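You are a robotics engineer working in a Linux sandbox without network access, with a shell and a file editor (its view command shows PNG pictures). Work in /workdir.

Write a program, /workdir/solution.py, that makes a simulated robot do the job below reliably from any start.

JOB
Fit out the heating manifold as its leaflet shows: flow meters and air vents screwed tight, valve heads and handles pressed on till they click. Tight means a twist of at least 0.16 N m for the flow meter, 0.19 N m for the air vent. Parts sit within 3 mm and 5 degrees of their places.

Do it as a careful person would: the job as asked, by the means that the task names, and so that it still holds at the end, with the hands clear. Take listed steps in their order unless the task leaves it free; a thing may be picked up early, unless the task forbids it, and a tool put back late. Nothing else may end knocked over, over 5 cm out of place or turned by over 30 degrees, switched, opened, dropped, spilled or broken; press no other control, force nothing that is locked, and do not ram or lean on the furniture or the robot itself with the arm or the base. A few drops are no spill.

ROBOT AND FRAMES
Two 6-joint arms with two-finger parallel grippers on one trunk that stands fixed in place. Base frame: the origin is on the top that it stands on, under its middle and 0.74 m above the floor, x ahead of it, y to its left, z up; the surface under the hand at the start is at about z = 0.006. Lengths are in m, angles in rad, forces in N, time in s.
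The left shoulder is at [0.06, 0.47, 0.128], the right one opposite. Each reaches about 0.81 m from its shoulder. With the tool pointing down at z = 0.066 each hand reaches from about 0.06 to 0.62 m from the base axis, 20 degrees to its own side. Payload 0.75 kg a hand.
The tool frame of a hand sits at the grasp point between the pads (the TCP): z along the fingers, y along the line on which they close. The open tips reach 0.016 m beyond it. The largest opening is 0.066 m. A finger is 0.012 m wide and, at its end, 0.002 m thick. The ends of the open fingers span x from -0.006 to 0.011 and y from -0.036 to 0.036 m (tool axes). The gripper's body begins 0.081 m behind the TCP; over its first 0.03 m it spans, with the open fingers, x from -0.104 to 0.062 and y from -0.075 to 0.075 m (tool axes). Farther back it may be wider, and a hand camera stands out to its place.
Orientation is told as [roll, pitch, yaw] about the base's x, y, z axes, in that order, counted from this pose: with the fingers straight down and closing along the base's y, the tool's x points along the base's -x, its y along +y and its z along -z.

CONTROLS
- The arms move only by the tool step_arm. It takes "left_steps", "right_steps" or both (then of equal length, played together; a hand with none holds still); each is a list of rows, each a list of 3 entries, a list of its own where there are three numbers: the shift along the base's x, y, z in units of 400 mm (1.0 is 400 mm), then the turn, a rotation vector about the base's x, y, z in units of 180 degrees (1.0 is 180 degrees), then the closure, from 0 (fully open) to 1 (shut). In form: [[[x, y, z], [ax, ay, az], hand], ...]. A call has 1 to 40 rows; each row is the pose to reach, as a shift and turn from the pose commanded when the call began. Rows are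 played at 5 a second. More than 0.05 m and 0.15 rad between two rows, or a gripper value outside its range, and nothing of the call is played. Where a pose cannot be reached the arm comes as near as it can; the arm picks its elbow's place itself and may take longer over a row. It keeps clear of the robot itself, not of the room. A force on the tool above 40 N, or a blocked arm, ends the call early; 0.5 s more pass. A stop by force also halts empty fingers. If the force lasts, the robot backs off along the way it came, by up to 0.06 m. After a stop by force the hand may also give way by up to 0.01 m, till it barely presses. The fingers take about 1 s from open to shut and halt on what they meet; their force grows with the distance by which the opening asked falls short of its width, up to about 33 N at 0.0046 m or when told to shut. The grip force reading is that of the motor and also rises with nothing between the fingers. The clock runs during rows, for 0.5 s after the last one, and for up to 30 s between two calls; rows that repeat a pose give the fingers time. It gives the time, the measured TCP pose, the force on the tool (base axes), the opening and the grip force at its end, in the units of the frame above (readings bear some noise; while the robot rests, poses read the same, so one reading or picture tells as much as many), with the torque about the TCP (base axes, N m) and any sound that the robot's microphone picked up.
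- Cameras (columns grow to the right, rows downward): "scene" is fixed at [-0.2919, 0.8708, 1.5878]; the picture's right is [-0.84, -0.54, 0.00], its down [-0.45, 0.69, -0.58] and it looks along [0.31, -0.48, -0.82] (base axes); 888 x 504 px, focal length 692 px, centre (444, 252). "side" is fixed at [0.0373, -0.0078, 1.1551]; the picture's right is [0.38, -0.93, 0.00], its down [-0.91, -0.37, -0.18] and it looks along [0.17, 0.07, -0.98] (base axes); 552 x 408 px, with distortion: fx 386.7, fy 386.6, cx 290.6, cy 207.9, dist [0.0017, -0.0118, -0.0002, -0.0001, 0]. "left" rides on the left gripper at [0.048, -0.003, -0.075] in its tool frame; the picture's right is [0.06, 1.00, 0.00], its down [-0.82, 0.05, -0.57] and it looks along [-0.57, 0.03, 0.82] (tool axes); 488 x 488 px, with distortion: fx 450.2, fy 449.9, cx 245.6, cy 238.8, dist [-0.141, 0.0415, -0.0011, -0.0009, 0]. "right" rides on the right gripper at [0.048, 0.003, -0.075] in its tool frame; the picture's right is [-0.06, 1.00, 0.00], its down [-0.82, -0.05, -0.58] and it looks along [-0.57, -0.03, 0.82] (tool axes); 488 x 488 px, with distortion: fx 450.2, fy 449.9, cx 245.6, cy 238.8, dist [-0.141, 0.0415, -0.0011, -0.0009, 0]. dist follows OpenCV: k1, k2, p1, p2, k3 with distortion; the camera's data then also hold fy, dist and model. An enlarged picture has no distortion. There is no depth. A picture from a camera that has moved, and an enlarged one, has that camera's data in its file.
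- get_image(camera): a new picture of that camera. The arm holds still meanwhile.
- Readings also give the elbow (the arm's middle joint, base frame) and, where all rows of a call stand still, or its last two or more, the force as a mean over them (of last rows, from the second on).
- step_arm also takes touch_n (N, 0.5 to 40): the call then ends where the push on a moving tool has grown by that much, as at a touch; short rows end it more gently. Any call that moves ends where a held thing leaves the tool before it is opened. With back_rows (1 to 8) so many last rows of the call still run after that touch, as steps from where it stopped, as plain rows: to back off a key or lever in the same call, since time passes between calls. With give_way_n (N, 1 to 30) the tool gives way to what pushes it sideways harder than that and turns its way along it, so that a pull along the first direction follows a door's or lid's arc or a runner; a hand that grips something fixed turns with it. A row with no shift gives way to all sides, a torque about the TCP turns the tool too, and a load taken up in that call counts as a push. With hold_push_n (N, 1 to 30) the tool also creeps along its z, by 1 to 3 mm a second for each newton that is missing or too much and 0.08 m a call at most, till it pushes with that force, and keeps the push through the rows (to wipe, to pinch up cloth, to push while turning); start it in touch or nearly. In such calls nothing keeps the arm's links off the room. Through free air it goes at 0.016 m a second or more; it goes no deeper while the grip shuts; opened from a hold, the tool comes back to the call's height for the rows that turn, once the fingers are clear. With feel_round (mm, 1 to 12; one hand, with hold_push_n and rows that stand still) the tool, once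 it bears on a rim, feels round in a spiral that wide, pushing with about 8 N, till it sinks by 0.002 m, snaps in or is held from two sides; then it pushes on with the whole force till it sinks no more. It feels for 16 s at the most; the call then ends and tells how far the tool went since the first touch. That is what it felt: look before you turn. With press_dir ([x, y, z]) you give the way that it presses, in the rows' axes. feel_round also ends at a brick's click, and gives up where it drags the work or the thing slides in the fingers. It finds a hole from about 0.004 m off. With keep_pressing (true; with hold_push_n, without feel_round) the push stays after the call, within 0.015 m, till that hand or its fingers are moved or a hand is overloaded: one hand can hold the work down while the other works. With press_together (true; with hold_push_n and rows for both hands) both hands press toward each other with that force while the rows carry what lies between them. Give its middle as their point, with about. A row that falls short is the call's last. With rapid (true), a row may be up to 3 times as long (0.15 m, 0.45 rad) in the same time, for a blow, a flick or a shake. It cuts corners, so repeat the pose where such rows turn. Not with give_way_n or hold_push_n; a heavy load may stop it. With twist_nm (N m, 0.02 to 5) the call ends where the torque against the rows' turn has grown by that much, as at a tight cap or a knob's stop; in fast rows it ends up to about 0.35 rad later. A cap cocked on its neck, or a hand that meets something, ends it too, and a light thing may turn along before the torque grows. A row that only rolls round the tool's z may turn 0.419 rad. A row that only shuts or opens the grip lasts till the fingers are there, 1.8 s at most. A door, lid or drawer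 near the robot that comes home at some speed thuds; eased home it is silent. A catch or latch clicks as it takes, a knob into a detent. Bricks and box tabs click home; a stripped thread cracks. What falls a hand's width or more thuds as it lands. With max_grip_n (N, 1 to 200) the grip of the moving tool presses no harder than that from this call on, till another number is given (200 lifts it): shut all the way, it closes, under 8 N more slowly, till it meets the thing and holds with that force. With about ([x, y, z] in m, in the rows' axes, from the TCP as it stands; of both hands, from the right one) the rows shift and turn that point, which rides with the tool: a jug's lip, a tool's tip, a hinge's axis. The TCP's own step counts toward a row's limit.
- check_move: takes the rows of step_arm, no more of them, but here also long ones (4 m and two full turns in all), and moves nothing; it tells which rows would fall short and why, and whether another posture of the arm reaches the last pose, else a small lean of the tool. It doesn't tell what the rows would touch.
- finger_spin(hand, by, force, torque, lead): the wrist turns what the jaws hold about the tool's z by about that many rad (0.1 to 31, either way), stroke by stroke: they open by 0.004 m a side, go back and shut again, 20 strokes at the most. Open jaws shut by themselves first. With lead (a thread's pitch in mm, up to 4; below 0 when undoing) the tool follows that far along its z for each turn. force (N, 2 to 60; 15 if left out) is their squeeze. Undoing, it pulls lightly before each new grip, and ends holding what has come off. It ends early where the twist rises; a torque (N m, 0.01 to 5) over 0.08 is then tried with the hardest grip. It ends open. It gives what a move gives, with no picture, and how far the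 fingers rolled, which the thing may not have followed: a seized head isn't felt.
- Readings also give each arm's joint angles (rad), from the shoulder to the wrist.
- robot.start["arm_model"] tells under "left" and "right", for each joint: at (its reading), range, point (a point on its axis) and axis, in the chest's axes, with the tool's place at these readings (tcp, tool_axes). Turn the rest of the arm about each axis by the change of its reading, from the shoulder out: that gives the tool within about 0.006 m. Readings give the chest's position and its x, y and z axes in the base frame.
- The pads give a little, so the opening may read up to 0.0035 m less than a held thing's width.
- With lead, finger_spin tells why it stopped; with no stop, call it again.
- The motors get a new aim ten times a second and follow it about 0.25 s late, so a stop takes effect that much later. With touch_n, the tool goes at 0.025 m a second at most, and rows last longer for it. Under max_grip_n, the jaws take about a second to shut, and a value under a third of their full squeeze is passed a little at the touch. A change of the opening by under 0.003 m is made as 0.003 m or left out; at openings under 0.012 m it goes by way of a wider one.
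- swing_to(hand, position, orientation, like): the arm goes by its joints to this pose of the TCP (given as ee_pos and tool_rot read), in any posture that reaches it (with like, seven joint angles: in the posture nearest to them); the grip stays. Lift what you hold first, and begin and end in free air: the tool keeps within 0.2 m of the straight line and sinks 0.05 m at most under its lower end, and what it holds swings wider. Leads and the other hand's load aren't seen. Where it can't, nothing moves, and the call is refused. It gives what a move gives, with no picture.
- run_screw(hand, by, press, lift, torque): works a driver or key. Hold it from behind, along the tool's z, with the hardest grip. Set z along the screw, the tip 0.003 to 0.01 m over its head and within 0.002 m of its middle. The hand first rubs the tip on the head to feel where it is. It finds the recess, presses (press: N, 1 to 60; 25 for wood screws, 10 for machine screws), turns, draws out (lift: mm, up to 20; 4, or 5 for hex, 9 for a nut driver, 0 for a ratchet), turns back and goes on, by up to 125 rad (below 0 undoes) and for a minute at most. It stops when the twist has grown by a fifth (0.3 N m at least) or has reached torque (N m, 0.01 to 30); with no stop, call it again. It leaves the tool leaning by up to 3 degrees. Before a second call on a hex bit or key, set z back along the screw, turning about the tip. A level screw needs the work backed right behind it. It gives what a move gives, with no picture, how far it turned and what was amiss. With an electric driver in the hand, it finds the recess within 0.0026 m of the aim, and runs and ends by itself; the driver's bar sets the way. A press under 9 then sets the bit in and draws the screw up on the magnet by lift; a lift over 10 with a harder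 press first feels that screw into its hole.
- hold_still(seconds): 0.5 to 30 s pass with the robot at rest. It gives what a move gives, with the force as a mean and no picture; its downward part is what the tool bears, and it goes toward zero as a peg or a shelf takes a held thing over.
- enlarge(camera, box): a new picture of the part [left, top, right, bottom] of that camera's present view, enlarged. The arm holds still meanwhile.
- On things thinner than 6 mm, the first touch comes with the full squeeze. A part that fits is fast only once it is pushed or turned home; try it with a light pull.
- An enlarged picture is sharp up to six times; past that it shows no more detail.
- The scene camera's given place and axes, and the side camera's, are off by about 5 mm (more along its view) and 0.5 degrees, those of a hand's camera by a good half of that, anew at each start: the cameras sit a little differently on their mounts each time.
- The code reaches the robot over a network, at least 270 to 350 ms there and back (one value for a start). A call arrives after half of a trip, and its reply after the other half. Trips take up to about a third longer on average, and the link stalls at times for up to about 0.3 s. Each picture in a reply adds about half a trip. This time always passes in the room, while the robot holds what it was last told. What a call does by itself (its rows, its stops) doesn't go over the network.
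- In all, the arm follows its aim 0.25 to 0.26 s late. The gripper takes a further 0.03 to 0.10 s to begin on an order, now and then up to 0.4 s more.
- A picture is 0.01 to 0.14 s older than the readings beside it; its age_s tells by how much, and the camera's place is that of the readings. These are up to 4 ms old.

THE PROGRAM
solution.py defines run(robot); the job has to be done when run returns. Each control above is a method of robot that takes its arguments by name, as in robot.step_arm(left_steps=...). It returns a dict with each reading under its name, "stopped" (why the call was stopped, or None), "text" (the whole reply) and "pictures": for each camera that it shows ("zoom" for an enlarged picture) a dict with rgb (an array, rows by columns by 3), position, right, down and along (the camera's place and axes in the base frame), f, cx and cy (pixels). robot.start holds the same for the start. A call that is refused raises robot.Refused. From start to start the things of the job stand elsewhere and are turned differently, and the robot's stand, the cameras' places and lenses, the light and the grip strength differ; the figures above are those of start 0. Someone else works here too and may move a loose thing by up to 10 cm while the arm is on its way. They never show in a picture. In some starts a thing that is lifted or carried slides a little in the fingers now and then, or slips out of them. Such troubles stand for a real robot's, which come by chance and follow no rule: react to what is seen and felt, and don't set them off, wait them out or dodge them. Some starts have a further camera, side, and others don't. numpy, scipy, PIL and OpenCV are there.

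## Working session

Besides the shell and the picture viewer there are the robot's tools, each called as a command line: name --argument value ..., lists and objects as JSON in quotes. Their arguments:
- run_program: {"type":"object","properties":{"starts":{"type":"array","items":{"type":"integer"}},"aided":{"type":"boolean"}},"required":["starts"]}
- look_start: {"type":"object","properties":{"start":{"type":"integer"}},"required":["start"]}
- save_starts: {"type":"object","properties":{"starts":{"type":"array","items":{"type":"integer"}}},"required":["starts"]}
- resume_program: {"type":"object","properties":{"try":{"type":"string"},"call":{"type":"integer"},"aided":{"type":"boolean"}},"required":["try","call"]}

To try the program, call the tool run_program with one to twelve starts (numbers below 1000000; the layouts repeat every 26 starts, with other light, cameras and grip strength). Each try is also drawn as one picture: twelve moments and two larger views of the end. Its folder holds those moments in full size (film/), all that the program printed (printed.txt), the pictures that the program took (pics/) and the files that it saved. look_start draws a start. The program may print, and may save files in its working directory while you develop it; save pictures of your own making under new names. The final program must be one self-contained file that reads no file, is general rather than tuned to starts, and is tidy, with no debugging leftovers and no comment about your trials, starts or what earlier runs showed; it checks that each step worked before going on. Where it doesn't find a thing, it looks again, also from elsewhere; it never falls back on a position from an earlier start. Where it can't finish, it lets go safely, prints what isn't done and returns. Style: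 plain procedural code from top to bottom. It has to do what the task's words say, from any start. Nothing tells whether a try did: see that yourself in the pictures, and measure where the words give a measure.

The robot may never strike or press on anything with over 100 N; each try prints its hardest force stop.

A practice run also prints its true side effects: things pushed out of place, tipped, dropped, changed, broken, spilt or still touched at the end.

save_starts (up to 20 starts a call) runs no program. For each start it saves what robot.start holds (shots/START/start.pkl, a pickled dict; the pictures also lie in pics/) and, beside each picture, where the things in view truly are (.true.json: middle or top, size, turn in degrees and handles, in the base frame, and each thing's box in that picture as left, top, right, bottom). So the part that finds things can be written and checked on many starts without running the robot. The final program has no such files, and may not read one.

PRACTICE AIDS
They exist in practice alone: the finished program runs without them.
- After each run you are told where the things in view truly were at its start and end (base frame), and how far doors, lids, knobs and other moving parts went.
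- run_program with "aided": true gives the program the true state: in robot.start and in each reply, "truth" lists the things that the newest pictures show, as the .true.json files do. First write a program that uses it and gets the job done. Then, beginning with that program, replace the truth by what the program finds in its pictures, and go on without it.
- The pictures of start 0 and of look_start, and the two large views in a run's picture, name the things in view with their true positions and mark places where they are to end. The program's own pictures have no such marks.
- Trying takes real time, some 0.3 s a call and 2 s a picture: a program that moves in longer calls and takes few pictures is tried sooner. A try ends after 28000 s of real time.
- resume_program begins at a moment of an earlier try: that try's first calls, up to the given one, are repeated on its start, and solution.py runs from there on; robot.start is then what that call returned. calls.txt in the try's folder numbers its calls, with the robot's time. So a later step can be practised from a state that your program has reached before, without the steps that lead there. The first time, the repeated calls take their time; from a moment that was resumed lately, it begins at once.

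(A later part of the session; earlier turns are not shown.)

resume_program --try "020_start26" --call 104 --aided true

```text
start 26: the program ran to its end; ended at 281 s after 31 calls; force stops 0; side effects: none; picture: runs/028_start26/film.png
truly, at the start (base frame, m): flow meter middle [0.469, -0.252, 0.013], turned 133.0 degrees; flow meter middle [0.395, -0.192, 0.013], turned -109.0 degrees; flow meter middle [0.238, -0.144, 0.013], turned -133.0 degrees; flow meter middle [0.108, -0.102, 0.013], turned 80.0 degrees; air vent middle [0.285, -0.368, 0.017], turned -30.0 degrees; air vent middle [0.435, -0.311, 0.016], turned -176.0 degrees; valve head middle [0.471, 0.096, 0.02], turned -96.0 degrees; valve head middle [0.342, 0.226, 0.02], turned 71.0 degrees; valve head middle [0.219, 0.135, 0.02], turned 137.0 degrees; valve head middle [0.51, 0.347, 0.02], turned -115.0 degrees; valve handle middle [0.129, 0.156, 0.008], turned 93.0 degrees; valve handle middle [0.248, 0.021, 0.008], turned 103.0 degrees; manifold leaflet middle [0.614, 0.005, 0.133], turned -90.0 degrees
truly, at the end (base frame, m): flow meter middle [0.469, -0.252, 0.013], turned 133.0 degrees; flow meter middle [0.395, -0.192, 0.013], turned -109.0 degrees; flow meter middle [0.238, -0.144, 0.013], turned -133.0 degrees; flow meter middle [0.108, -0.102, 0.013], turned 80.0 degrees; air vent middle [0.285, -0.368, 0.017], turned -30.0 degrees; air vent middle [0.435, -0.311, 0.016], turned -176.0 degrees; valve head middle [0.471, 0.096, 0.02], turned -96.0 degrees; valve head middle [0.342, 0.226, 0.02], turned 71.0 degrees; valve head middle [0.339, -0.051, 0.04], turned 25.0 degrees; valve head middle [0.51, 0.347, 0.02], turned -115.0 degrees; valve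 handle middle [0.129, 0.156, 0.008], turned 93.0 degrees; valve handle middle [0.248, 0.021, 0.008], turned 103.0 degrees; manifold leaflet middle [0.614, 0.005, 0.133], turned -90.0 degrees; cable grommet middle [0.21, -0.58, 0.023], turned -90.0 degrees; consumer unit cover middle [0.355, -0.53, 0.013], turned -90.0 degrees; cable grommet middle [0.21, -0.64, 0.023], turned -90.0 degrees
[104] plan 16 16 [1.44  0.    0.002] 1.87 1.96
[108] pre 0.72 [0.5 0.1 0.8] [ 0.1 -0.1  0.3]
[111] at grasp [ 1.1  1.3 -0.2]
[112] grip 0.0382 33.5
[115] in hand  0.63 438 d [-0.6  0.3  1.7] [-0.   0.3  0. ] at [-125.2  140.4   74. ] [-38.2 -42.7]
[119] in hand hover 0.13 444 d [-1.5 -0.4  2.3] [ 0.  -1.6 -0.2] at [-43.8  22.1 128.2] [-0.2  1. ]
[120] above centre-target [-0.5 -0.4 20.7] tilt [-0.1 -0.1] F [1.7, -3.4, 2.8] 
[121] touch centre-target [-0.4 -1.4 21. ] tilt [-0.6  0.3] F [-0.4, 0.0, 0.2] stopped in row 3 (left hand): the force on the tool changed 
[121] []
[123] in hand touch 0.12 435 d [-0.7 -0.2  0.8] [-0.   0.4  0. ] at [-45.   22.8 123. ] [-0.4 -0.1]
[123]   manifold 0.46 196 [ 1.3 -0.9 -0.2] [0.2 0.3 0. ]
[124] push 5 centre-target [ 0.8 -2.7 21.5] tilt [-1.   0.8] F [-1.7, 4.1, 7.0] 
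[124] []
[125] push 10 centre-target [ 0.8 -3.6 21.3] tilt [-1.5  1.5] F [-1.4, 3.7, 10.7] 
[125] []
[126] push 15 centre-target [ 2.1 -4.9 20.3] tilt [-2.   2.6] F [-2.1, 3.6, 13.7] 
[126] []
[127] push 20 centre-target [ 4.1 -7.4 18.4] tilt [-2.9  4.1] F [-1.4, 2.0, 19.6] 
[127] []
[128] push 25 centre-target [  5.3 -11.4  14.2] tilt [-4.1  5.5] F [1.8, -3.0, 26.1] 
[128] []
[129] push 30 centre-target [  5.1 -10.9  13.1] tilt [-5.   5.6] F [-6.5, 10.9, 35.1] 
[129] []
[131] in hand pushed 0.09 440 d [ 1.1 -0.3 -0.6] [ 0.   2.2 -0.2] at [-40.5  14.5 113.5] [-3.8  3.9]
[131]   manifold 0.74 106 [-0.3  0.7 -0.5] [ 0.1 -0.1  0.2]
[135] no plan
```

```bash
cd /workdir && ls && wc -l src/* exp/* && cat src/a_geometry.py src/b_models.py
```

```text
build.py
dev
exp
pics
runs
shots
solution.py
src
start0
tmp
  172 src/a_geometry.py
   55 src/b_models.py
  103 src/c_arms.py
  162 src/d_vision.py
   97 src/e_motion.py
  112 src/f_plan.py
  103 src/g_calib.py
  169 src/h_parts.py
  110 src/i_survey.py
   77 src/j_grips.py
   37 src/x_dev.py
   26 exp/body.py
    2 exp/cal.py
   73 exp/common.py
   17 exp/e1.py
    7 exp/e2.py
    9 exp/e3.py
   12 exp/probe.py
    2 exp/survey.py
 1345 total
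"""Fit out the heating manifold: flow meters, air vents, valve heads, handles.

All places are reckoned in the manifold's frame (origin under the middle of its
ports, x away from the robot, y along the pipes toward the ball valves, z up).
"""
from itertools import product
from types import SimpleNamespace as Record

import cv2
import numpy as np
from scipy.optimize import least_squares
from scipy.spatial.transform import Rotation

HANDS = ("left", "right")
X, Y, Z = np.eye(3)
S = Record()  # what is known of the robot and the bench; filled in by run()


# ---------------------------------------------------------------- frames

def turn(vector):
    return Rotation.from_rotvec(vector).as_matrix()


def turn_of(matrix):
    return Rotation.from_matrix(matrix[..., :3, :3]).as_rotvec()


def frame(rot=np.eye(3), pos=(0, 0, 0)):
    pose = np.zeros(np.shape(rot)[:-2] + (4, 4))
    pose[..., :3, :3], pose[..., :3, 3], pose[..., 3, 3] = rot, pos, 1
    return pose


def shift(vector):
    return frame(pos=vector)


def spin(vector, about=np.zeros(3)):
    rot = turn(vector)
    return frame(rot, about - rot @ about)


def carry(pose, points):
    return points @ pose[:3, :3].T + pose[:3, 3]


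def length(vectors):
    return np.linalg.norm(vectors, axis=-1)


def unit(vectors):
    return vectors / (length(vectors)[..., None] + 1e-12)


def angle_between(a, b):
    return np.arctan2(length(np.cross(a, b)), np.dot(a, b))


def axis_frame(axis, pos):
    """A frame with its z along axis and its x level."""
    z = unit(np.asarray(axis, float))
    x = unit(np.cross(Z, z)) if abs(z[2]) < 0.999 else unit(np.cross(Y, z))
    return frame(np.column_stack([x, np.cross(z, x), z]), pos)


invert = np.linalg.inv


# ---------------------------------------------------------------- solids

def prism(corners, half, pose, colour=None, sharp=True):
    """A convex polygon (counter-clockwise) drawn out along z. Sharp: its edges show."""
    corners = np.array(corners, float)
    normals = unit(np.roll(corners, -1, 0) - corners)[:, ::-1] * [1, -1]
    return Record(pose=pose, half=half, radius=length(corners).max(), corners=corners, normals=normals,
                  offsets=(normals * corners).sum(1), colour=colour, sharp=sharp)


def box(x, y, z, colour=None, sharp=True):
    a, b = (x[1] - x[0]) / 2, (y[1] - y[0]) / 2
    return prism([(a, b), (-a, b), (-a, -b), (a, -b)], (z[1] - z[0]) / 2,
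                 shift(np.mean([x, y, z], 1)), colour, sharp)


def rod(a, b, radius, colour=None, sharp=True):
    """A cylinder from a to b; with a equal to b, the rim of an upright hole."""
    a, b = np.array(a, float), np.array(b, float)
    return Record(pose=axis_frame(b - a if length(b - a) else Z, (a + b) / 2), half=length(b - a) / 2,
                  radius=radius, corners=None, colour=colour, sharp=sharp)


def lathe(*sections):
    return [rod(low * Z, high * Z, *rest) for low, high, *rest in sections]


def placed(solids, pose):
    return [Record(**{**vars(s), "pose": pose @ s.pose}) for s in solids]


def corners_of(solid):
    around = np.arange(16) * np.pi / 8
    flat = solid.radius * np.column_stack([np.cos(around), np.sin(around)]) if solid.corners is None else solid.corners
    return carry(solid.pose, np.array([(*p, z) for p in flat for z in (-solid.half, solid.half)]))


def distance_to(solid, points):
    local = (points - solid.pose[:3, 3]) @ solid.pose[:3, :3]
    if solid.corners is None:
        side = np.hypot(local[..., 0], local[..., 1]) - solid.radius
    else:
        side = (local[..., :2] @ solid.normals.T - solid.offsets).max(-1)
    end = np.abs(local[..., 2]) - solid.half
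    return np.hypot(np.maximum(side, 0), np.maximum(end, 0)) + np.minimum(np.maximum(side, end), 0)


def ray_entry(solid, eye, rays, shrink=0.0):
    """How far along each ray (in units of its length) the solid is entered; inf if it is missed."""
    o, d = (eye - solid.pose[:3, 3]) @ solid.pose[:3, :3], rays @ solid.pose[:3, :3] + 1e-12
    ends = (np.array([[-1], [1]]) * (solid.half - shrink) - o[2]) / d[:, 2]
    near, far = ends.min(0), ends.max(0)
    if solid.corners is None:
        a, b = d[:, 0] ** 2 + d[:, 1] ** 2, d[:, :2] @ o[:2]
        root = np.sqrt(np.maximum(b * b - a * (o[:2] @ o[:2] - (solid.radius - shrink) ** 2), 0))
        near, far = np.maximum(near, (-b - root) / a), np.minimum(far, (-b + root) / a)
    else:
        rate = solid.normals @ d[:, :2].T
        cut = (solid.offsets - shrink - solid.normals @ o[:2])[:, None] / rate
        near = np.maximum(near, np.where(rate < 0, cut, -np.inf).max(0))
        far = np.minimum(far, np.where(rate > 0, cut, np.inf).min(0))
    return np.where((near < far) & (far > 0), near, np.inf)


def hidden(solids, eye, points):
    """Which of the points the solids cover, seen from eye."""
    covered, rays = np.zeros(len(points), bool), points - eye
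    solids = [s for s in solids if s.half > 0.0006]
    if not solids or not len(points):
        return covered
    centres = np.array([s.pose[:3, 3] for s in solids]) - eye
    aside = (centres ** 2).sum(1) - ((unit(rays) @ centres.T) ** 2).max(0)
    for solid, squared in zip(solids, aside):
        if squared < solid.radius ** 2 + solid.half ** 2:
            covered |= ray_entry(solid, eye, rays, 0.0005) < 1
    return covered


def outline(solids, eye, step):
    """Points along the edges and contours of solids as seen from eye, with their tangents."""
    points, tangents = [], []
    for solid in (s for s in solids if s.sharp):
        ends = (-solid.half, solid.half) if solid.half else (0,)
        flat, runs, lines = solid.corners, [], []
        if flat is None:
            count = max(int(9 * solid.radius / step), 10)
            around = np.arange(count) * 2 * np.pi / count
            ring = np.column_stack([np.cos(around), np.sin(around), 0 * around])
            runs = [(ring * solid.radius + z * Z, ring[:, [1, 0, 2]] * [-1, 1, 0]) for z in ends]
            e = (eye - solid.pose[:3, 3]) @ solid.pose[:3, :3]
            graze = np.arctan2(e[1], e[0]) + np.array([-1, 1]) * np.arccos(solid.radius / max(length(e[:2]), solid.radius))
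            flat = solid.radius * np.column_stack([np.cos(graze), np.sin(graze)])
        else:
            lines = [((*a, z), (*b, z)) for a, b in zip(flat, np.roll(flat, -1, 0)) for z in ends]
        for a, b in np.array(lines + [((*p, -solid.half), (*p, solid.half)) for p in flat]):
            count = round(length(b - a) / step)
            along = (np.arange(count)[:, None] + 0.5) / max(count, 1)
            runs.append((a + along * (b - a), np.tile(unit(b - a), (count, 1))))
        points.append(carry(solid.pose, np.vstack([p for p, _ in runs])))
        tangents.append(np.vstack([t for _, t in runs]) @ solid.pose[:3, :3].T)
    return np.vstack(points), np.vstack(tangents)


# ---------------------------------------------------------------- the manifold and its parts

FLOW, RETURN = np.array([0.045, 0, 0.108]), np.array([-0.045, 0, 0.074])  # middle of each bar's top
PORTS_Y, VENT_Y, STEM_Y = (-0.075, -0.025, 0.025, 0.075), -0.135, 0.136
BOARD_TOP, RACK_TOP = 0.012, 0.028
METER_HOLES = [np.array([x, y, RACK_TOP]) for x in (-0.08, -0.02) for y in (-0.235, -0.295)]
VENT_HOLES = [np.array([0.042, y, RACK_TOP]) for y in (-0.235, -0.295)]


def manifold_solids():
    solids = [box((-0.075, 0.075), (-0.165, 0.175), (0, BOARD_TOP), "wood"),
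              box((-0.108, 0.07), (-0.323, -0.207), (0, RACK_TOP), "wood")]
    solids += [rod(p, p, 0.0097) for p in METER_HOLES] + [rod(p, p, 0.0067) for p in VENT_HOLES]
    for top, colour in ((FLOW, "red"), (RETURN, "blue")):
        across = (-0.0169, 0.0169)
        bar = [box(across, (-0.155, 0.1075), (-0.033, 0), "brass"),
               box((-0.0170, -0.0169), (0.044, 0.0985), (-0.025, -0.0087), colour),
               box(across, (0.094, 0.106), (BOARD_TOP - top[2], -0.033)),
               box(across, (-0.111, -0.099), (BOARD_TOP - top[2], -0.033)),
               rod(VENT_Y * Y, VENT_Y * Y, 0.008),
               box((-0.0035, 0.0035), (STEM_Y - 0.006, STEM_Y + 0.006), (0.004, 0.0153)),
               rod((0, STEM_Y, 0.001), (0, STEM_Y, 0.004), 0.0097),
               rod((0, 0.1075, -0.0165), (0, 0.165, -0.0165), 0.0175, None, False),
               rod((0, 0.165, -0.0165), (0, 0.181, -0.0165), 0.011, None, False),
               rod((0, 0.181, -0.0165), (0, 0.188, -0.0165), 0.0124, colour)]
        bar += [rod((0, y, -0.051), (0, y, -0.033), 0.01, colour, False) for y in PORTS_Y]
        solids += placed(bar, shift(top))
    spigot = lathe((0, 0.0055, 0.016, None, False), (0.0055, 0.0163, 0.014), (0.0163, 0.0205, 0.0018))
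    for y in PORTS_Y:
        solids += [rod(FLOW + y * Y, FLOW + y * Y, 0.0095)] + placed(spigot, shift(RETURN + y * Y))
    return solids


def handle_solids(colour):
    wing = [(0.0095, -0.008), (0.024, -0.005), (0.028, -0.0015), (0.028, 0.011), (0.022, 0.013), (0.0095, 0.004)]
    wings = [prism(wing, 0.004, spin(a * Z) @ spin(np.pi / 2 * X), colour) for a in (0, np.pi)]
    return [box((-0.0095, 0.0095), (-0.008, 0.008), (-0.013, 0.004), colour)] + wings


MANIFOLD = manifold_solids()
SHAPES = {
    "flow meter": lathe((-0.039, -0.0235, 0.004, "dark"), (-0.0235, -0.015, 0.0088, "brass"),
                        (-0.015, -0.0115, 0.0128, "brass"), (-0.0115, 0.0055, 0.0133, "red"),
                        (0.0055, 0.039, 0.007, "clear")),
    "air vent": lathe((-0.033, -0.024, 0.007, "brass"), (-0.024, -0.018, 0.0095, "brass", False),
                      (-0.018, -0.016, 0.0145, "brass", False), (-0.016, 0.018, 0.016, "brass"),
                      (0.018, 0.0245, 0.017, "brass"), (0.0245, 0.033, 0.0043, "dark")),
    "valve head": lathe((-0.0275, -0.0115, 0.0195, "grey"), (-0.0115, 0.0225, 0.020, "white"),
                        (0.0225, 0.0258, 0.0175, "white", False), (0.0258, 0.0275, 0.008, "blue")),
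    "red handle": handle_solids("red"),
    "blue handle": handle_solids("blue"),
}
COUNTS = {"flow meter": 4, "air vent": 2, "valve head": 4, "red handle": 1, "blue handle": 1}
```

```bash
cd /workdir && cat src/c_arms.py src/d_vision.py
```

```text
# ---------------------------------------------------------------- the arms

SIDE = {"left": -1.0, "right": 1.0}
UPPER_ARM, UPPER_BEND, FOREARM, HAND = np.hypot(0.3, 0.05955), np.arctan2(0.05955, 0.3), 0.3, 0.1997
JOINT_LOW = np.array([-1.0, -1.3, 0.34, -2.95, -1.75, -2.95])
JOINT_HIGH = np.array([1.31, 1.17, 2.65, 2.95, 2.12, 2.95])
FRICTION = np.array([4.7, 11.7, 7.5, 1.5, 1.5, 6.0]) * 1e-3  # by how much each joint trails its aim
DOWN = np.diag([-1.0, 1, -1])
OPEN = 0.066
# A finger's cross-sections in the tool frame: z, x from, x to, inner face, outer face (from its pad).
FINGER = np.array([(0.016, -0.004, 0.0095, 0, 0.002), (0.0, -0.009, 0.013, 0.0, 0.009),
                   (-0.03, -0.0205, 0.0195, 0.002, 0.022), (-0.053, -0.028, 0.028, 0.005, 0.028),
                   (-0.075, -0.028, 0.028, 0.006, 0.028)])
# Balls (x, y, z, radius) that cover the gripper's body, cameras and wrist.
PALM = np.array([(x, y, -0.09, 0.015) for x in (-0.008, 0.019) for y in np.linspace(-0.063, 0.063, 7)]
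                + [(x, y, z, 0.018) for x, z in ((-0.065, -0.128), (-0.098, -0.113)) for y in (-0.012, 0.012)]
                + [(0.052, 0, -0.083, 0.016), (-0.008, 0, -0.118, 0.036), (-0.003, 0, -0.16, 0.033), (0, 0, -0.2, 0.04)])


def about(axis, angles):
    """Rotation matrices about one coordinate axis."""
    i, j = (axis + 1) % 3, (axis + 2) % 3
    rot = np.zeros(np.shape(angles) + (3, 3))
    rot[..., axis, axis], rot[..., i, i], rot[..., j, j] = 1, np.cos(angles), np.cos(angles)
    rot[..., j, i], rot[..., i, j] = np.sin(angles), -np.sin(angles)
    return rot


def shoulder(hand):
    return np.array([0.06, -0.47 * SIDE[hand], 0.128])


def linkage(hand, joints):
    """Tool pose and elbow in the robot's own frame, for one or many sets of joint angles."""
    q, side = np.moveaxis(joints, -1, 0), SIDE[hand]
    heading = about(2, side * q[0])
    elbow = shoulder(hand) + (heading @ about(1, q[1] + UPPER_BEND))[..., 2] * UPPER_ARM
    forearm = heading @ about(1, q[1] + q[2])
    rot = forearm @ about(2, side * q[3]) @ about(1, q[4]) @ about(2, side * q[5])
    return frame(rot, elbow + forearm[..., 2] * FOREARM + rot[..., 2] * HAND), elbow


def solve_linkage(hand, poses, bend):
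    """Joint angles for poses in the robot's own frame, the wrist bent down (+1) or up (-1)."""
    rot, side = poses[..., :3, :3], SIDE[hand]
    wrist = poses[..., :3, 3] - rot[..., 2] * HAND - shoulder(hand)
    heading = np.arctan2(wrist[..., 1], wrist[..., 0])
    fold = np.arccos(np.clip((length(wrist) ** 2 - UPPER_ARM ** 2 - FOREARM ** 2) / (2 * UPPER_ARM * FOREARM), -1, 1))
    lean = (np.arctan2(length(wrist[..., :2]), wrist[..., 2])
            - np.arctan2(FOREARM * np.sin(fold), UPPER_ARM + FOREARM * np.cos(fold)))
    n = np.swapaxes(about(2, heading) @ about(1, lean + fold), -1, -2) @ rot
    return np.stack([side * heading, lean - UPPER_BEND, fold + UPPER_BEND,
                     side * np.arctan2(bend * n[..., 1, 2], bend * n[..., 0, 2]),
                     bend * np.arccos(np.clip(n[..., 2, 2], -1, 1)),
                     side * np.arctan2(bend * n[..., 2, 1], -bend * n[..., 2, 0])], -1)


def tool_at(hand, joints):
    """Where the tool truly is when the joints read like this."""
    arm = S.arms[hand]
    return arm.base @ linkage(hand, joints + arm.offsets)[0]


def joints_for(hand, poses, bend=1):
    arm = S.arms[hand]
    return solve_linkage(hand, invert(arm.base) @ poses, bend) - arm.offsets


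def reachable(joints):
    """Within the joints' ranges, and neither elbow nor wrist straight."""
    return ((joints > JOINT_LOW) & (joints < JOINT_HIGH)).all(-1) & (np.abs(joints[..., 4]) > 0.28)


def read_pose(hand, reply):
    return frame(Rotation.from_euler("xyz", reply[hand + "_tool_rot"]).as_matrix() @ DOWN, reply[hand + "_ee_pos"])


def bend_now(hand):
    return 1 if S.last[hand + "_joint angles"][5] > 0 else -1


def joints_now(hand):
    return solve_linkage(hand, read_pose(hand, S.last), bend_now(hand))


def tool_now(hand):
    return tool_at(hand, joints_now(hand))


def sag(hand, joints):
    """By how much gravity leaves the joints past their aim."""
    pose = linkage(hand, joints)[0]
    reach = length((pose[..., :3, 3] - 0.11 * pose[..., :3, 2] - shoulder(hand))[..., :2])
    return 0.04 * reach[..., None] * np.eye(6)[1] + 0.010 * np.eye(6)[2]


def finger_points(opening, count=11):
    z = np.linspace(FINGER[0, 0], FINGER[-1, 0], count)
    x0, x1, inner, outer = (np.interp(-z, -FINGER[:, 0], FINGER[:, k]) for k in range(1, 5))
    return np.array([np.column_stack([x0 + t * (x1 - x0), side * (opening / 2 + face), z])
                     for side in (-1, 1) for t in (0, 0.5, 1) for face in (inner, outer)]).reshape(2, -1, 3)


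# ---------------------------------------------------------------- pictures

def camera_pose(picture):
    return frame(np.column_stack([picture["right"], picture["down"], picture["along"]]), picture["position"])


def project(view, points):
    local = (points - view.pose[:3, 3]) @ view.pose[:3, :3]
    return local[..., :2] / np.maximum(local[..., 2:], 1e-3) * view.f + view.centre


def rays_through(view, pixels):
    return np.insert((pixels - view.centre) / view.f, 2, 1, -1) @ view.pose[:3, :3].T


def drop_onto(view, pixels, height):
    """The points at this height that the pixels show."""
    rays, eye = rays_through(view, pixels), view.pose[:3, 3]
    return eye + rays * (height - eye[2]) / np.minimum(rays[..., 2:], -1e-3)


def paint(view, clouds, grow=0):
    """A mask of the picture that the convex hulls of these point clouds cover."""
    mask = np.zeros(view.free.shape, np.uint8)
    for cloud in clouds:
        depth = (cloud - view.pose[:3, 3]) @ view.pose[:3, 2] - 0.012
        front, back = cloud[depth > 0], cloud[depth <= 0]
        part = (depth[depth > 0, None] / (depth[depth > 0, None] - depth[depth <= 0]))[..., None]
        cloud = np.vstack([front, (front[:, None] + part * (back - front[:, None])).reshape(-1, 3)])
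        if len(cloud):
            cv2.fillConvexPoly(mask, cv2.convexHull(project(view, cloud).round().astype(np.int32)), 1)
    return cv2.dilate(mask, cv2.getStructuringElement(cv2.MORPH_ELLIPSE, (2 * grow + 1,) * 2)) > 0


def make_view(picture, pose):
    """A picture freed of its distortion, with the place of its camera."""
    rgb, f, margin = picture["rgb"], picture["f"], 20 * ("dist" in picture)
    centre = np.array([picture["cx"], picture["cy"]]) - 0.5
    lens = np.array([[f, 0, centre[0]], [0, picture.get("fy", f), centre[1]], [0, 0, 1]])
    centre = centre + margin
    size = np.array(rgb.shape[1::-1])
    u, v = cv2.initUndistortRectifyMap(lens, np.array(picture.get("dist", np.zeros(5))), None,
                                       np.array([[f, 0, centre[0]], [0, f, centre[1]], [0, 0, 1]]),
                                       tuple(size + 2 * margin), cv2.CV_32FC1)
    rgb = cv2.remap(rgb, u, v, cv2.INTER_CUBIC, borderMode=cv2.BORDER_REPLICATE)
    return Record(rgb=rgb, tone=cv2.GaussianBlur(np.sqrt(rgb.astype(np.float32) / 255 + 0.02), (0, 0), 0.8),
                  f=f, centre=centre, pose=pose, free=(u > 2) & (v > 2) & (u < size[0] - 3) & (v < size[1] - 3))


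def hand_view(hand, picture, opening):
    arm, joints = S.arms[hand], joints_now(hand)
    tool = tool_at(hand, joints)
    view = make_view(picture, tool @ arm.mount)
    view.hand, view.joints, view.tool = hand, joints, tool
    fingers = [carry(tool, finger) for finger in finger_points(opening)]
    view.free &= ~paint(view, fingers, int(arm.doubt * view.f / 0.1))
    return view


def is_free(view, pixels):
    size = np.array(view.free.shape[::-1])
    u, v = np.moveaxis(np.clip(pixels.round(), 0, size - 1).astype(int), -1, 0)
    return view.free[v, u]


def seen_outline(view, solids, blockers, step):
    """The visible points of the solids' outline, their pixels and their normals in the picture."""
    eye = view.pose[:3, 3]
    points, tangents = outline(solids, eye, step)
    pixels = project(view, points)
    keep = is_free(view, pixels) & (points[:, 2] > 0.0005)
    keep[keep] = ~hidden(solids + blockers, eye, points[keep])
    along = unit(project(view, points + 1e-4 * tangents) - pixels)
    return points[keep], pixels[keep], along[keep, ::-1] * [-1, 1]


def sample(image, pixels):
    return cv2.remap(image, pixels.astype(np.float32), None, cv2.INTER_LINEAR, borderMode=cv2.BORDER_REPLICATE)


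def nearest_edges(view, pixels, normals, reach):
    """For each pixel, how far along its normal the likeliest edge lies, and whether there is one."""
    t = np.arange(-reach - 1, reach + 1.01, 0.5)
    across = pixels[:, None] + t[:, None] * normals[:, None]
    tone = sum(sample(view.tone, across + a * normals[:, None, ::-1] * [1, -1]) for a in (-1.5, 0, 1.5)) / 3
    slope = length(tone[:, 2:] - tone[:, :-2])
    before, here, after = slope[:, :-2], slope[:, 1:-1], slope[:, 2:]
    merit = ((here >= after) & (here > before)) * np.sqrt(here) * np.exp(-0.85 * (t[2:-2] / reach) ** 2)
    best = (np.arange(len(pixels)), merit.argmax(1))
    before, here, after = before[best], here[best], after[best]
    offset = t[2:-2][best[1]] + 0.25 * (before - after) / np.minimum(before - 2 * here + after, -1e-6)
    return offset, (here > 0.02) & (merit[best] > 0)


def nudged(pose, change, axes):
    return frame(turn(axes @ change[3:]) @ pose[:3, :3], pose[:3, 3] + axes @ change[:3])


def fit_outline(views, solids, start, doubt, reaches, step, blockers=(), axes=np.eye(3)):
    """Pull the solids' pose onto the edges in the views.

    doubt: by how much start may be off, in shifts along and turns about the axes.
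    Gives the pose, the share of the outline that lies on edges, its length, and how sure the fit is.
    """
    change, prior = np.zeros(6), np.diag(np.array(doubt, float) ** -2)
    fit = Record(pose=start, share=0.0, count=0, sureness=prior)
    for reach in reaches:
        rows, offsets, found = [], [], []
        for view in views:
            points, pixels, normals = seen_outline(view, placed(solids, fit.pose), list(blockers), step)
            if len(points):
                depth = (points - view.pose[:3, 3]) @ view.pose[:3, 2]
                pull = np.column_stack([normals * view.f, -(normals * (pixels - view.centre)).sum(1)])
                pull = pull @ view.pose[:3, :3].T / depth[:, None]
                rows.append(np.hstack([pull @ axes, np.cross(points - fit.pose[:3, 3], pull) @ axes]))
                offset, good = nearest_edges(view, pixels, normals, reach)
                offsets.append(offset)
                found.append(good)
        if sum(map(len, rows)) < 10:
            return Record(pose=start, share=0.0, count=0, sureness=prior)
        rows, offsets, found = np.vstack(rows), np.hstack(offsets), np.hstack(found)
        scale, move = max(reach / 4, 0.5), np.zeros(6)
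        for _ in range(8):
            weight = found / (1 + ((rows @ move - offsets) / scale) ** 2) ** 2 / (3 * scale) ** 2
            sureness = rows.T @ (rows * weight[:, None]) + prior
            move = np.linalg.solve(sureness, rows.T @ (weight * offsets) - prior @ change)
        change += move
        fit = Record(pose=nudged(start, change, axes), count=len(rows), sureness=sureness,
                     share=np.mean(found & (np.abs(rows @ move - offsets) < 2 * scale)))
    return fit


def edge_maps(view, shrink):
    """How much each pixel of the shrunk picture looks like an edge, for eight directions."""
    tone = cv2.resize(view.tone, None, fx=1 / shrink, fy=1 / shrink, interpolation=cv2.INTER_AREA)
    gx, gy = cv2.Sobel(tone, cv2.CV_32F, 1, 0) / 8, cv2.Sobel(tone, cv2.CV_32F, 0, 1) / 8
    xx, xy, yy = (gx * gx).sum(2), (gx * gy).sum(2), (gy * gy).sum(2)
    strength, direction = 1 - 0.02 / (np.sqrt(xx + yy) + 0.02), np.arctan2(2 * xy, xx - yy) / 2
    free = cv2.resize(view.free.astype(np.float32), tone.shape[1::-1], interpolation=cv2.INTER_AREA) > 0.99
    maps = [cv2.dilate(strength * np.cos(direction - i * np.pi / 8) ** 16, np.ones((3, 3))) for i in range(8)]
    return np.array([(cv2.GaussianBlur(m, (0, 0), 0.8) - cv2.blur(m, (15, 15))) * free for m in maps])


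def slide_outline(view, solids, poses, span, step, blockers=(), shrink=2):
    """Slide the outline for each pose over the picture by up to span (rad); gives scores and the best poses."""
    n = int(span * view.f / shrink)
    maps, results = np.pad(edge_maps(view, shrink), ((0, 0), (n + 1, n + 1), (n + 1, n + 1))), []
    for pose in poses:
        _, pixels, normals = seen_outline(view, placed(solids, pose), list(blockers), step)
        if len(pixels) < 10:
            continue
        bins = np.round(np.arctan2(normals[:, 1], normals[:, 0]) / np.pi * 8).astype(int) % 8
        weights = (np.bincount(bins, minlength=8) + 10.0) ** -0.5
        score = np.zeros((2 * n + 1, 2 * n + 1), np.float32)
        for (u, v), i in zip(np.round((pixels + 0.5) / shrink + 0.5).astype(int), bins):
            score += weights[i] * maps[i, v:v + 2 * n + 1, u:u + 2 * n + 1]
        v, u = np.unravel_index(score.argmax(), score.shape)
        old, new = unit(rays_through(view, pixels.mean(0) + np.array([[0, 0], [u - n, v - n]]) * shrink))
        results.append((score.max(), spin(np.cross(old, new), view.pose[:3, 3]) @ pose))
    return sorted(results, key=lambda r: -r[0])
```

```bash
cd /workdir && cat src/e_motion.py src/f_plan.py
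```

```text
# ---------------------------------------------------------------- moving

def call(name, **arguments):
    reply = getattr(S.robot, name)(**arguments)
    if "left_ee_pos" in reply:
        S.last = reply
    return reply


def look(hand):
    """A view from the hand's camera, taken once the arm has come to rest."""
    call("hold_still", seconds=0.5)
    return hand_view(hand, call("get_image", camera=hand)["pictures"][hand], S.last[hand + "_grip_width"])


def guess_aim(hand):
    """After a stop the aim is not told: take it to be where the arm rests."""
    arm, joints = S.arms[hand], joints_now(hand)
    arm.aim, arm.trim, arm.aim_known = linkage(hand, joints - sag(hand, joints))[0], np.zeros(6), False


def play(hand, aims, **options):
    """Send poses in the robot's own frame as rows; gives the reply."""
    arm = S.arms[hand]
    for first in range(0, len(aims), 40):
        batch = aims[first:first + 40]
        rows = [[((aim[:3, 3] - arm.aim[:3, 3]) / 0.4).tolist(),
                 (turn_of(aim[:3, :3] @ arm.aim[:3, :3].T) / np.pi).tolist(), arm.closure] for aim in batch]
        reply = call("step_arm", **{hand + "_steps": rows}, **options)
        arm.aim = batch[-1]
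        if reply["stopped"] or "hold_push_n" in options or "out of reach" in reply["text"]:
            guess_aim(hand)
            break
    return reply


def follow(hand, path, stride=0.04, **options):
    """Move along a path of joint readings, allowing for sag and friction."""
    arm, path = S.arms[hand], np.array(path)
    travel = path[-1] - path[max(len(path) - 2, 0)]
    arm.way = np.where(np.abs(travel) > 0.002, np.sign(travel), arm.way)
    aims = np.vstack([solve_linkage(hand, arm.aim, bend_now(hand)),
                      path[1:] - sag(hand, path[1:]) + arm.trim + 0.6 * FRICTION * arm.way])
    fine = linkage(hand, np.vstack([np.linspace(a, b, 2 + int(np.abs(b - a).max() / 0.004))[1:]
                                    for a, b in zip(aims, aims[1:])]))[0]
    fine = np.concatenate([arm.aim[None], fine])
    cost = np.cumsum(np.maximum(length(np.diff(fine[:, :3, 3], axis=0)) / stride,
                                length(turn_of(fine[1:] @ invert(fine[:-1]))) / 0.135))
    count = int(cost[-1] + 1 + min(cost[-1], 3))
    pace = np.minimum(np.arange(count, 0, -1) / 4, 1) ** 1.5
    rows = np.append(np.searchsorted(cost, cost[-1] * np.cumsum(pace)[:-1] / pace.sum()), len(cost) - 1)
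    return play(hand, list(fine[1:][rows]), **options)


def straight(start, end, step=0.008):
    """Poses along a straight line, both ends included."""
    rotation = turn_of(end[:3, :3] @ start[:3, :3].T)
    t = np.linspace(0, 1, 2 + int(max(length(end[:3, 3] - start[:3, 3]), 0.15 * length(rotation)) / step))[:, None]
    return frame(turn(t * rotation) @ start[:3, :3], start[:3, 3] + t * (end[:3, 3] - start[:3, 3]))


def glide(hand, goal, stride=0.02, **options):
    return follow(hand, joints_for(hand, straight(tool_now(hand), goal), bend_now(hand)), stride, **options)


def settle(hand, goal, within=0.0012, tries=6, tip=np.zeros(3)):
    """Correct the aim till the tool's point tip is where goal puts it; gives the miss that is left."""
    arm, wanted = S.arms[hand], joints_for(hand, goal, bend_now(hand))
    for left in range(tries, -1, -1):
        pose = tool_now(hand)
        miss = max(length((carry(pose, tip) - carry(goal, tip)) * [1, 1, 0.5]), 0.06 * length(turn_of(invert(goal) @ pose)))
        if miss < within or not left:
            return miss
        error = np.clip(wanted - joints_now(hand), -0.03, 0.03)
        arm.trim = np.clip(arm.trim + 0.8 * error, -0.04, 0.04)
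        follow(hand, [wanted - error, wanted])


def set_opening(hand, opening, **options):
    arm = S.arms[hand]
    arm.closure = float(np.clip(1 - opening / OPEN, 0, 1))
    return play(hand, [arm.aim], **options)


def swing(hand, joints):
    arm = S.arms[hand]
    aim = linkage(hand, joints - sag(hand, joints))[0]
    call("swing_to", hand=hand, position=aim[:3, 3].tolist(), like=np.insert(joints, 2, 0).tolist(),
         orientation=Rotation.from_matrix(aim[:3, :3] @ DOWN).as_euler("xyz").tolist())
    arm.aim, arm.trim, arm.aim_known = aim, np.zeros(6), True


def pointing(pos, heading=0.0, tilt=0.0):
    """The tool at pos, its fingers tilted from straight down toward heading, its camera behind them."""
    return frame(turn(heading * Z) @ turn(-tilt * Y) @ DOWN, pos)


# ---------------------------------------------------------------- keeping clear

# The neighbouring job's things and the next bench, which are not to be touched.
NEIGHBOURS = [box((-0.067, 0.087), (-0.645, -0.407), (0, 0.027)), box((-0.15, -0.11), (-0.51, -0.425), (0, 0.027)),
              box((-0.16, 0.4), (-1.2, -0.55), (0, 0.06)), box((0.16, 0.4), (-1.0, -0.56), (0, 0.27)),
              box((-0.5, 0.6), (0.53, 1.2), (0, 0.17))]
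LEAFLET_SLOPE = np.array([0.134, 0, 0.265])


def leaflet_solids():
    """The leaflet, from the middle of its lower front edge."""
    side = [(0, 0), (0.193, 0), LEAFLET_SLOPE[[0, 2]]]
    return [prism(side, 0.21, spin(np.pi / 2 * X), "white")]


def part_solids(but=None):
    return [s for part in S.parts if part is not but for s in placed(SHAPES[part.kind], part.pose)]


def robot_solids():
    solids = [rod((0, 0, 0), (0, 0, 0.16), 0.06), rod((0, 0, 0.1), (0, 0, 0.8), 0.04)]
    for hand in HANDS:
        foot = shoulder(hand) * [1, 1, 0]
        solids += [rod(foot, foot + 0.02 * Z, 0.112), rod(foot, foot + 0.16 * Z, 0.07)]
    return placed(solids, invert(S.manifold))


def fixtures():
    return MANIFOLD + S.fitted + NEIGHBOURS + placed(leaflet_solids(), S.leaflet) + robot_solids()


def obstacles(but=None):
    return fixtures() + part_solids(but)


def arm_balls(hand, joints, opening, load=np.zeros((0, 4))):
    """Centres (for each set of joints) and radii of balls that cover fingers, load, gripper and forearm."""
    arm = S.arms[hand]
    tool, elbow = linkage(hand, joints + arm.offsets)
    tool, elbow = arm.base @ tool, carry(arm.base, elbow)
    local = np.vstack([np.insert(finger_points(opening).reshape(-1, 3), 3, 0, 1), load, PALM])
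    centres = local[:, :3] @ np.swapaxes(tool[:, :3, :3], 1, 2) + tool[:, None, :3, 3]
    wrist, along = centres[:, -1:], np.linspace(0.14, 1, 7)[:, None]
    return np.concatenate([centres, wrist + along * (elbow[:, None] - wrist)], 1), np.append(local[:, 3], [0.042] * 7)


def clearance(hand, joints, opening, solids, load=np.zeros((0, 4)), table=0.0, far=0.05):
    """For each set of joints, the least distance to the solids and the table (plus table), up to far."""
    centres, radii = arm_balls(hand, joints, opening, load)
    gaps = np.minimum(centres[..., 2] - radii + table, far)
    for solid in solids:
        corners = corners_of(solid)
        low, high = corners.min(0) - far - radii[:, None], corners.max(0) + far + radii[:, None]
        near = np.nonzero(((centres > low) & (centres < high)).all(-1))
        gaps[near] = np.minimum(gaps[near], distance_to(solid, centres[near]) - radii[near[1]])
    return gaps.min(1)


def load_balls(hand):
    part = S.arms[hand].held
    return np.zeros((0, 4)) if part is None else part_balls(part.kind, part.grip)


def part_balls(kind, pose):
    points = carry(pose, np.vstack([corners_of(s)[::1 + 2 * (s.corners is None)] for s in SHAPES[kind]]))
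    return np.insert(points, 3, 0, 1)


def between(a, b, step=0.05):
    return np.linspace(a, b, 2 + int(np.abs(b - a).max() / step))


def raised(hand, joints, height, inward=0.0):
    """The same wrist angles, with the wrist higher and nearer to its shoulder."""
    pose = linkage(hand, joints)[0]
    wrist = pose[:3, 3] - HAND * pose[:3, 2] - shoulder(hand)
    reach = min(length(wrist[:2]) - inward, np.sqrt(max(0.585 ** 2 - (wrist[2] + height) ** 2, 0.01)))
    pose[:3, 3] += height * Z + unit(wrist * [1, 1, 0]) * (max(reach, 0.15) - length(wrist[:2]))
    return np.append(solve_linkage(hand, pose, 1)[:3], joints[3:])


def route(hand, start, goal, margin=0.03):
    """Joint waypoints from start to goal that keep clear of everything, or None."""
    solids, load, opening = obstacles(), load_balls(hand), S.last[hand + "_grip_width"]
    ends = clearance(hand, np.array([start, goal]), opening, solids, load)
    for height, inward in product((0, 0.05, 0.1, 0.16, 0.24), (0, 0.1, 0.2)):
        stops = [start, raised(hand, start, height, inward), raised(hand, goal, height, inward), goal]
        path = np.vstack([between(a, b) for a, b in zip(stops, stops[1:])])
        tips = linkage(hand, path)[0][:, :3, 3]
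        needed = np.minimum(margin, (ends[:, None] - 0.003 + 0.2 * length(tips - tips[[0, -1], None])).min(0))
        if (clearance(hand, path, opening, solids, load) > needed).all():
            return path
    return None


def travel(hand, goal):
    """Take the arm through free air to these joint readings; gives whether it got there."""
    start = joints_now(hand)
    if not S.arms[hand].aim_known:
        swing(hand, start)
    path = route(hand, start, goal)
    if path is None:
        note('no route', hand, start, goal)
        return False
    S.arms[hand].trim = np.zeros(6)
    return not follow(hand, path)["stopped"] and np.abs(joints_now(hand) - goal).max() < 0.15


def park(hand):
    return np.abs(joints_now(hand) - PARK).max() < 0.1 or travel(hand, PARK)
```

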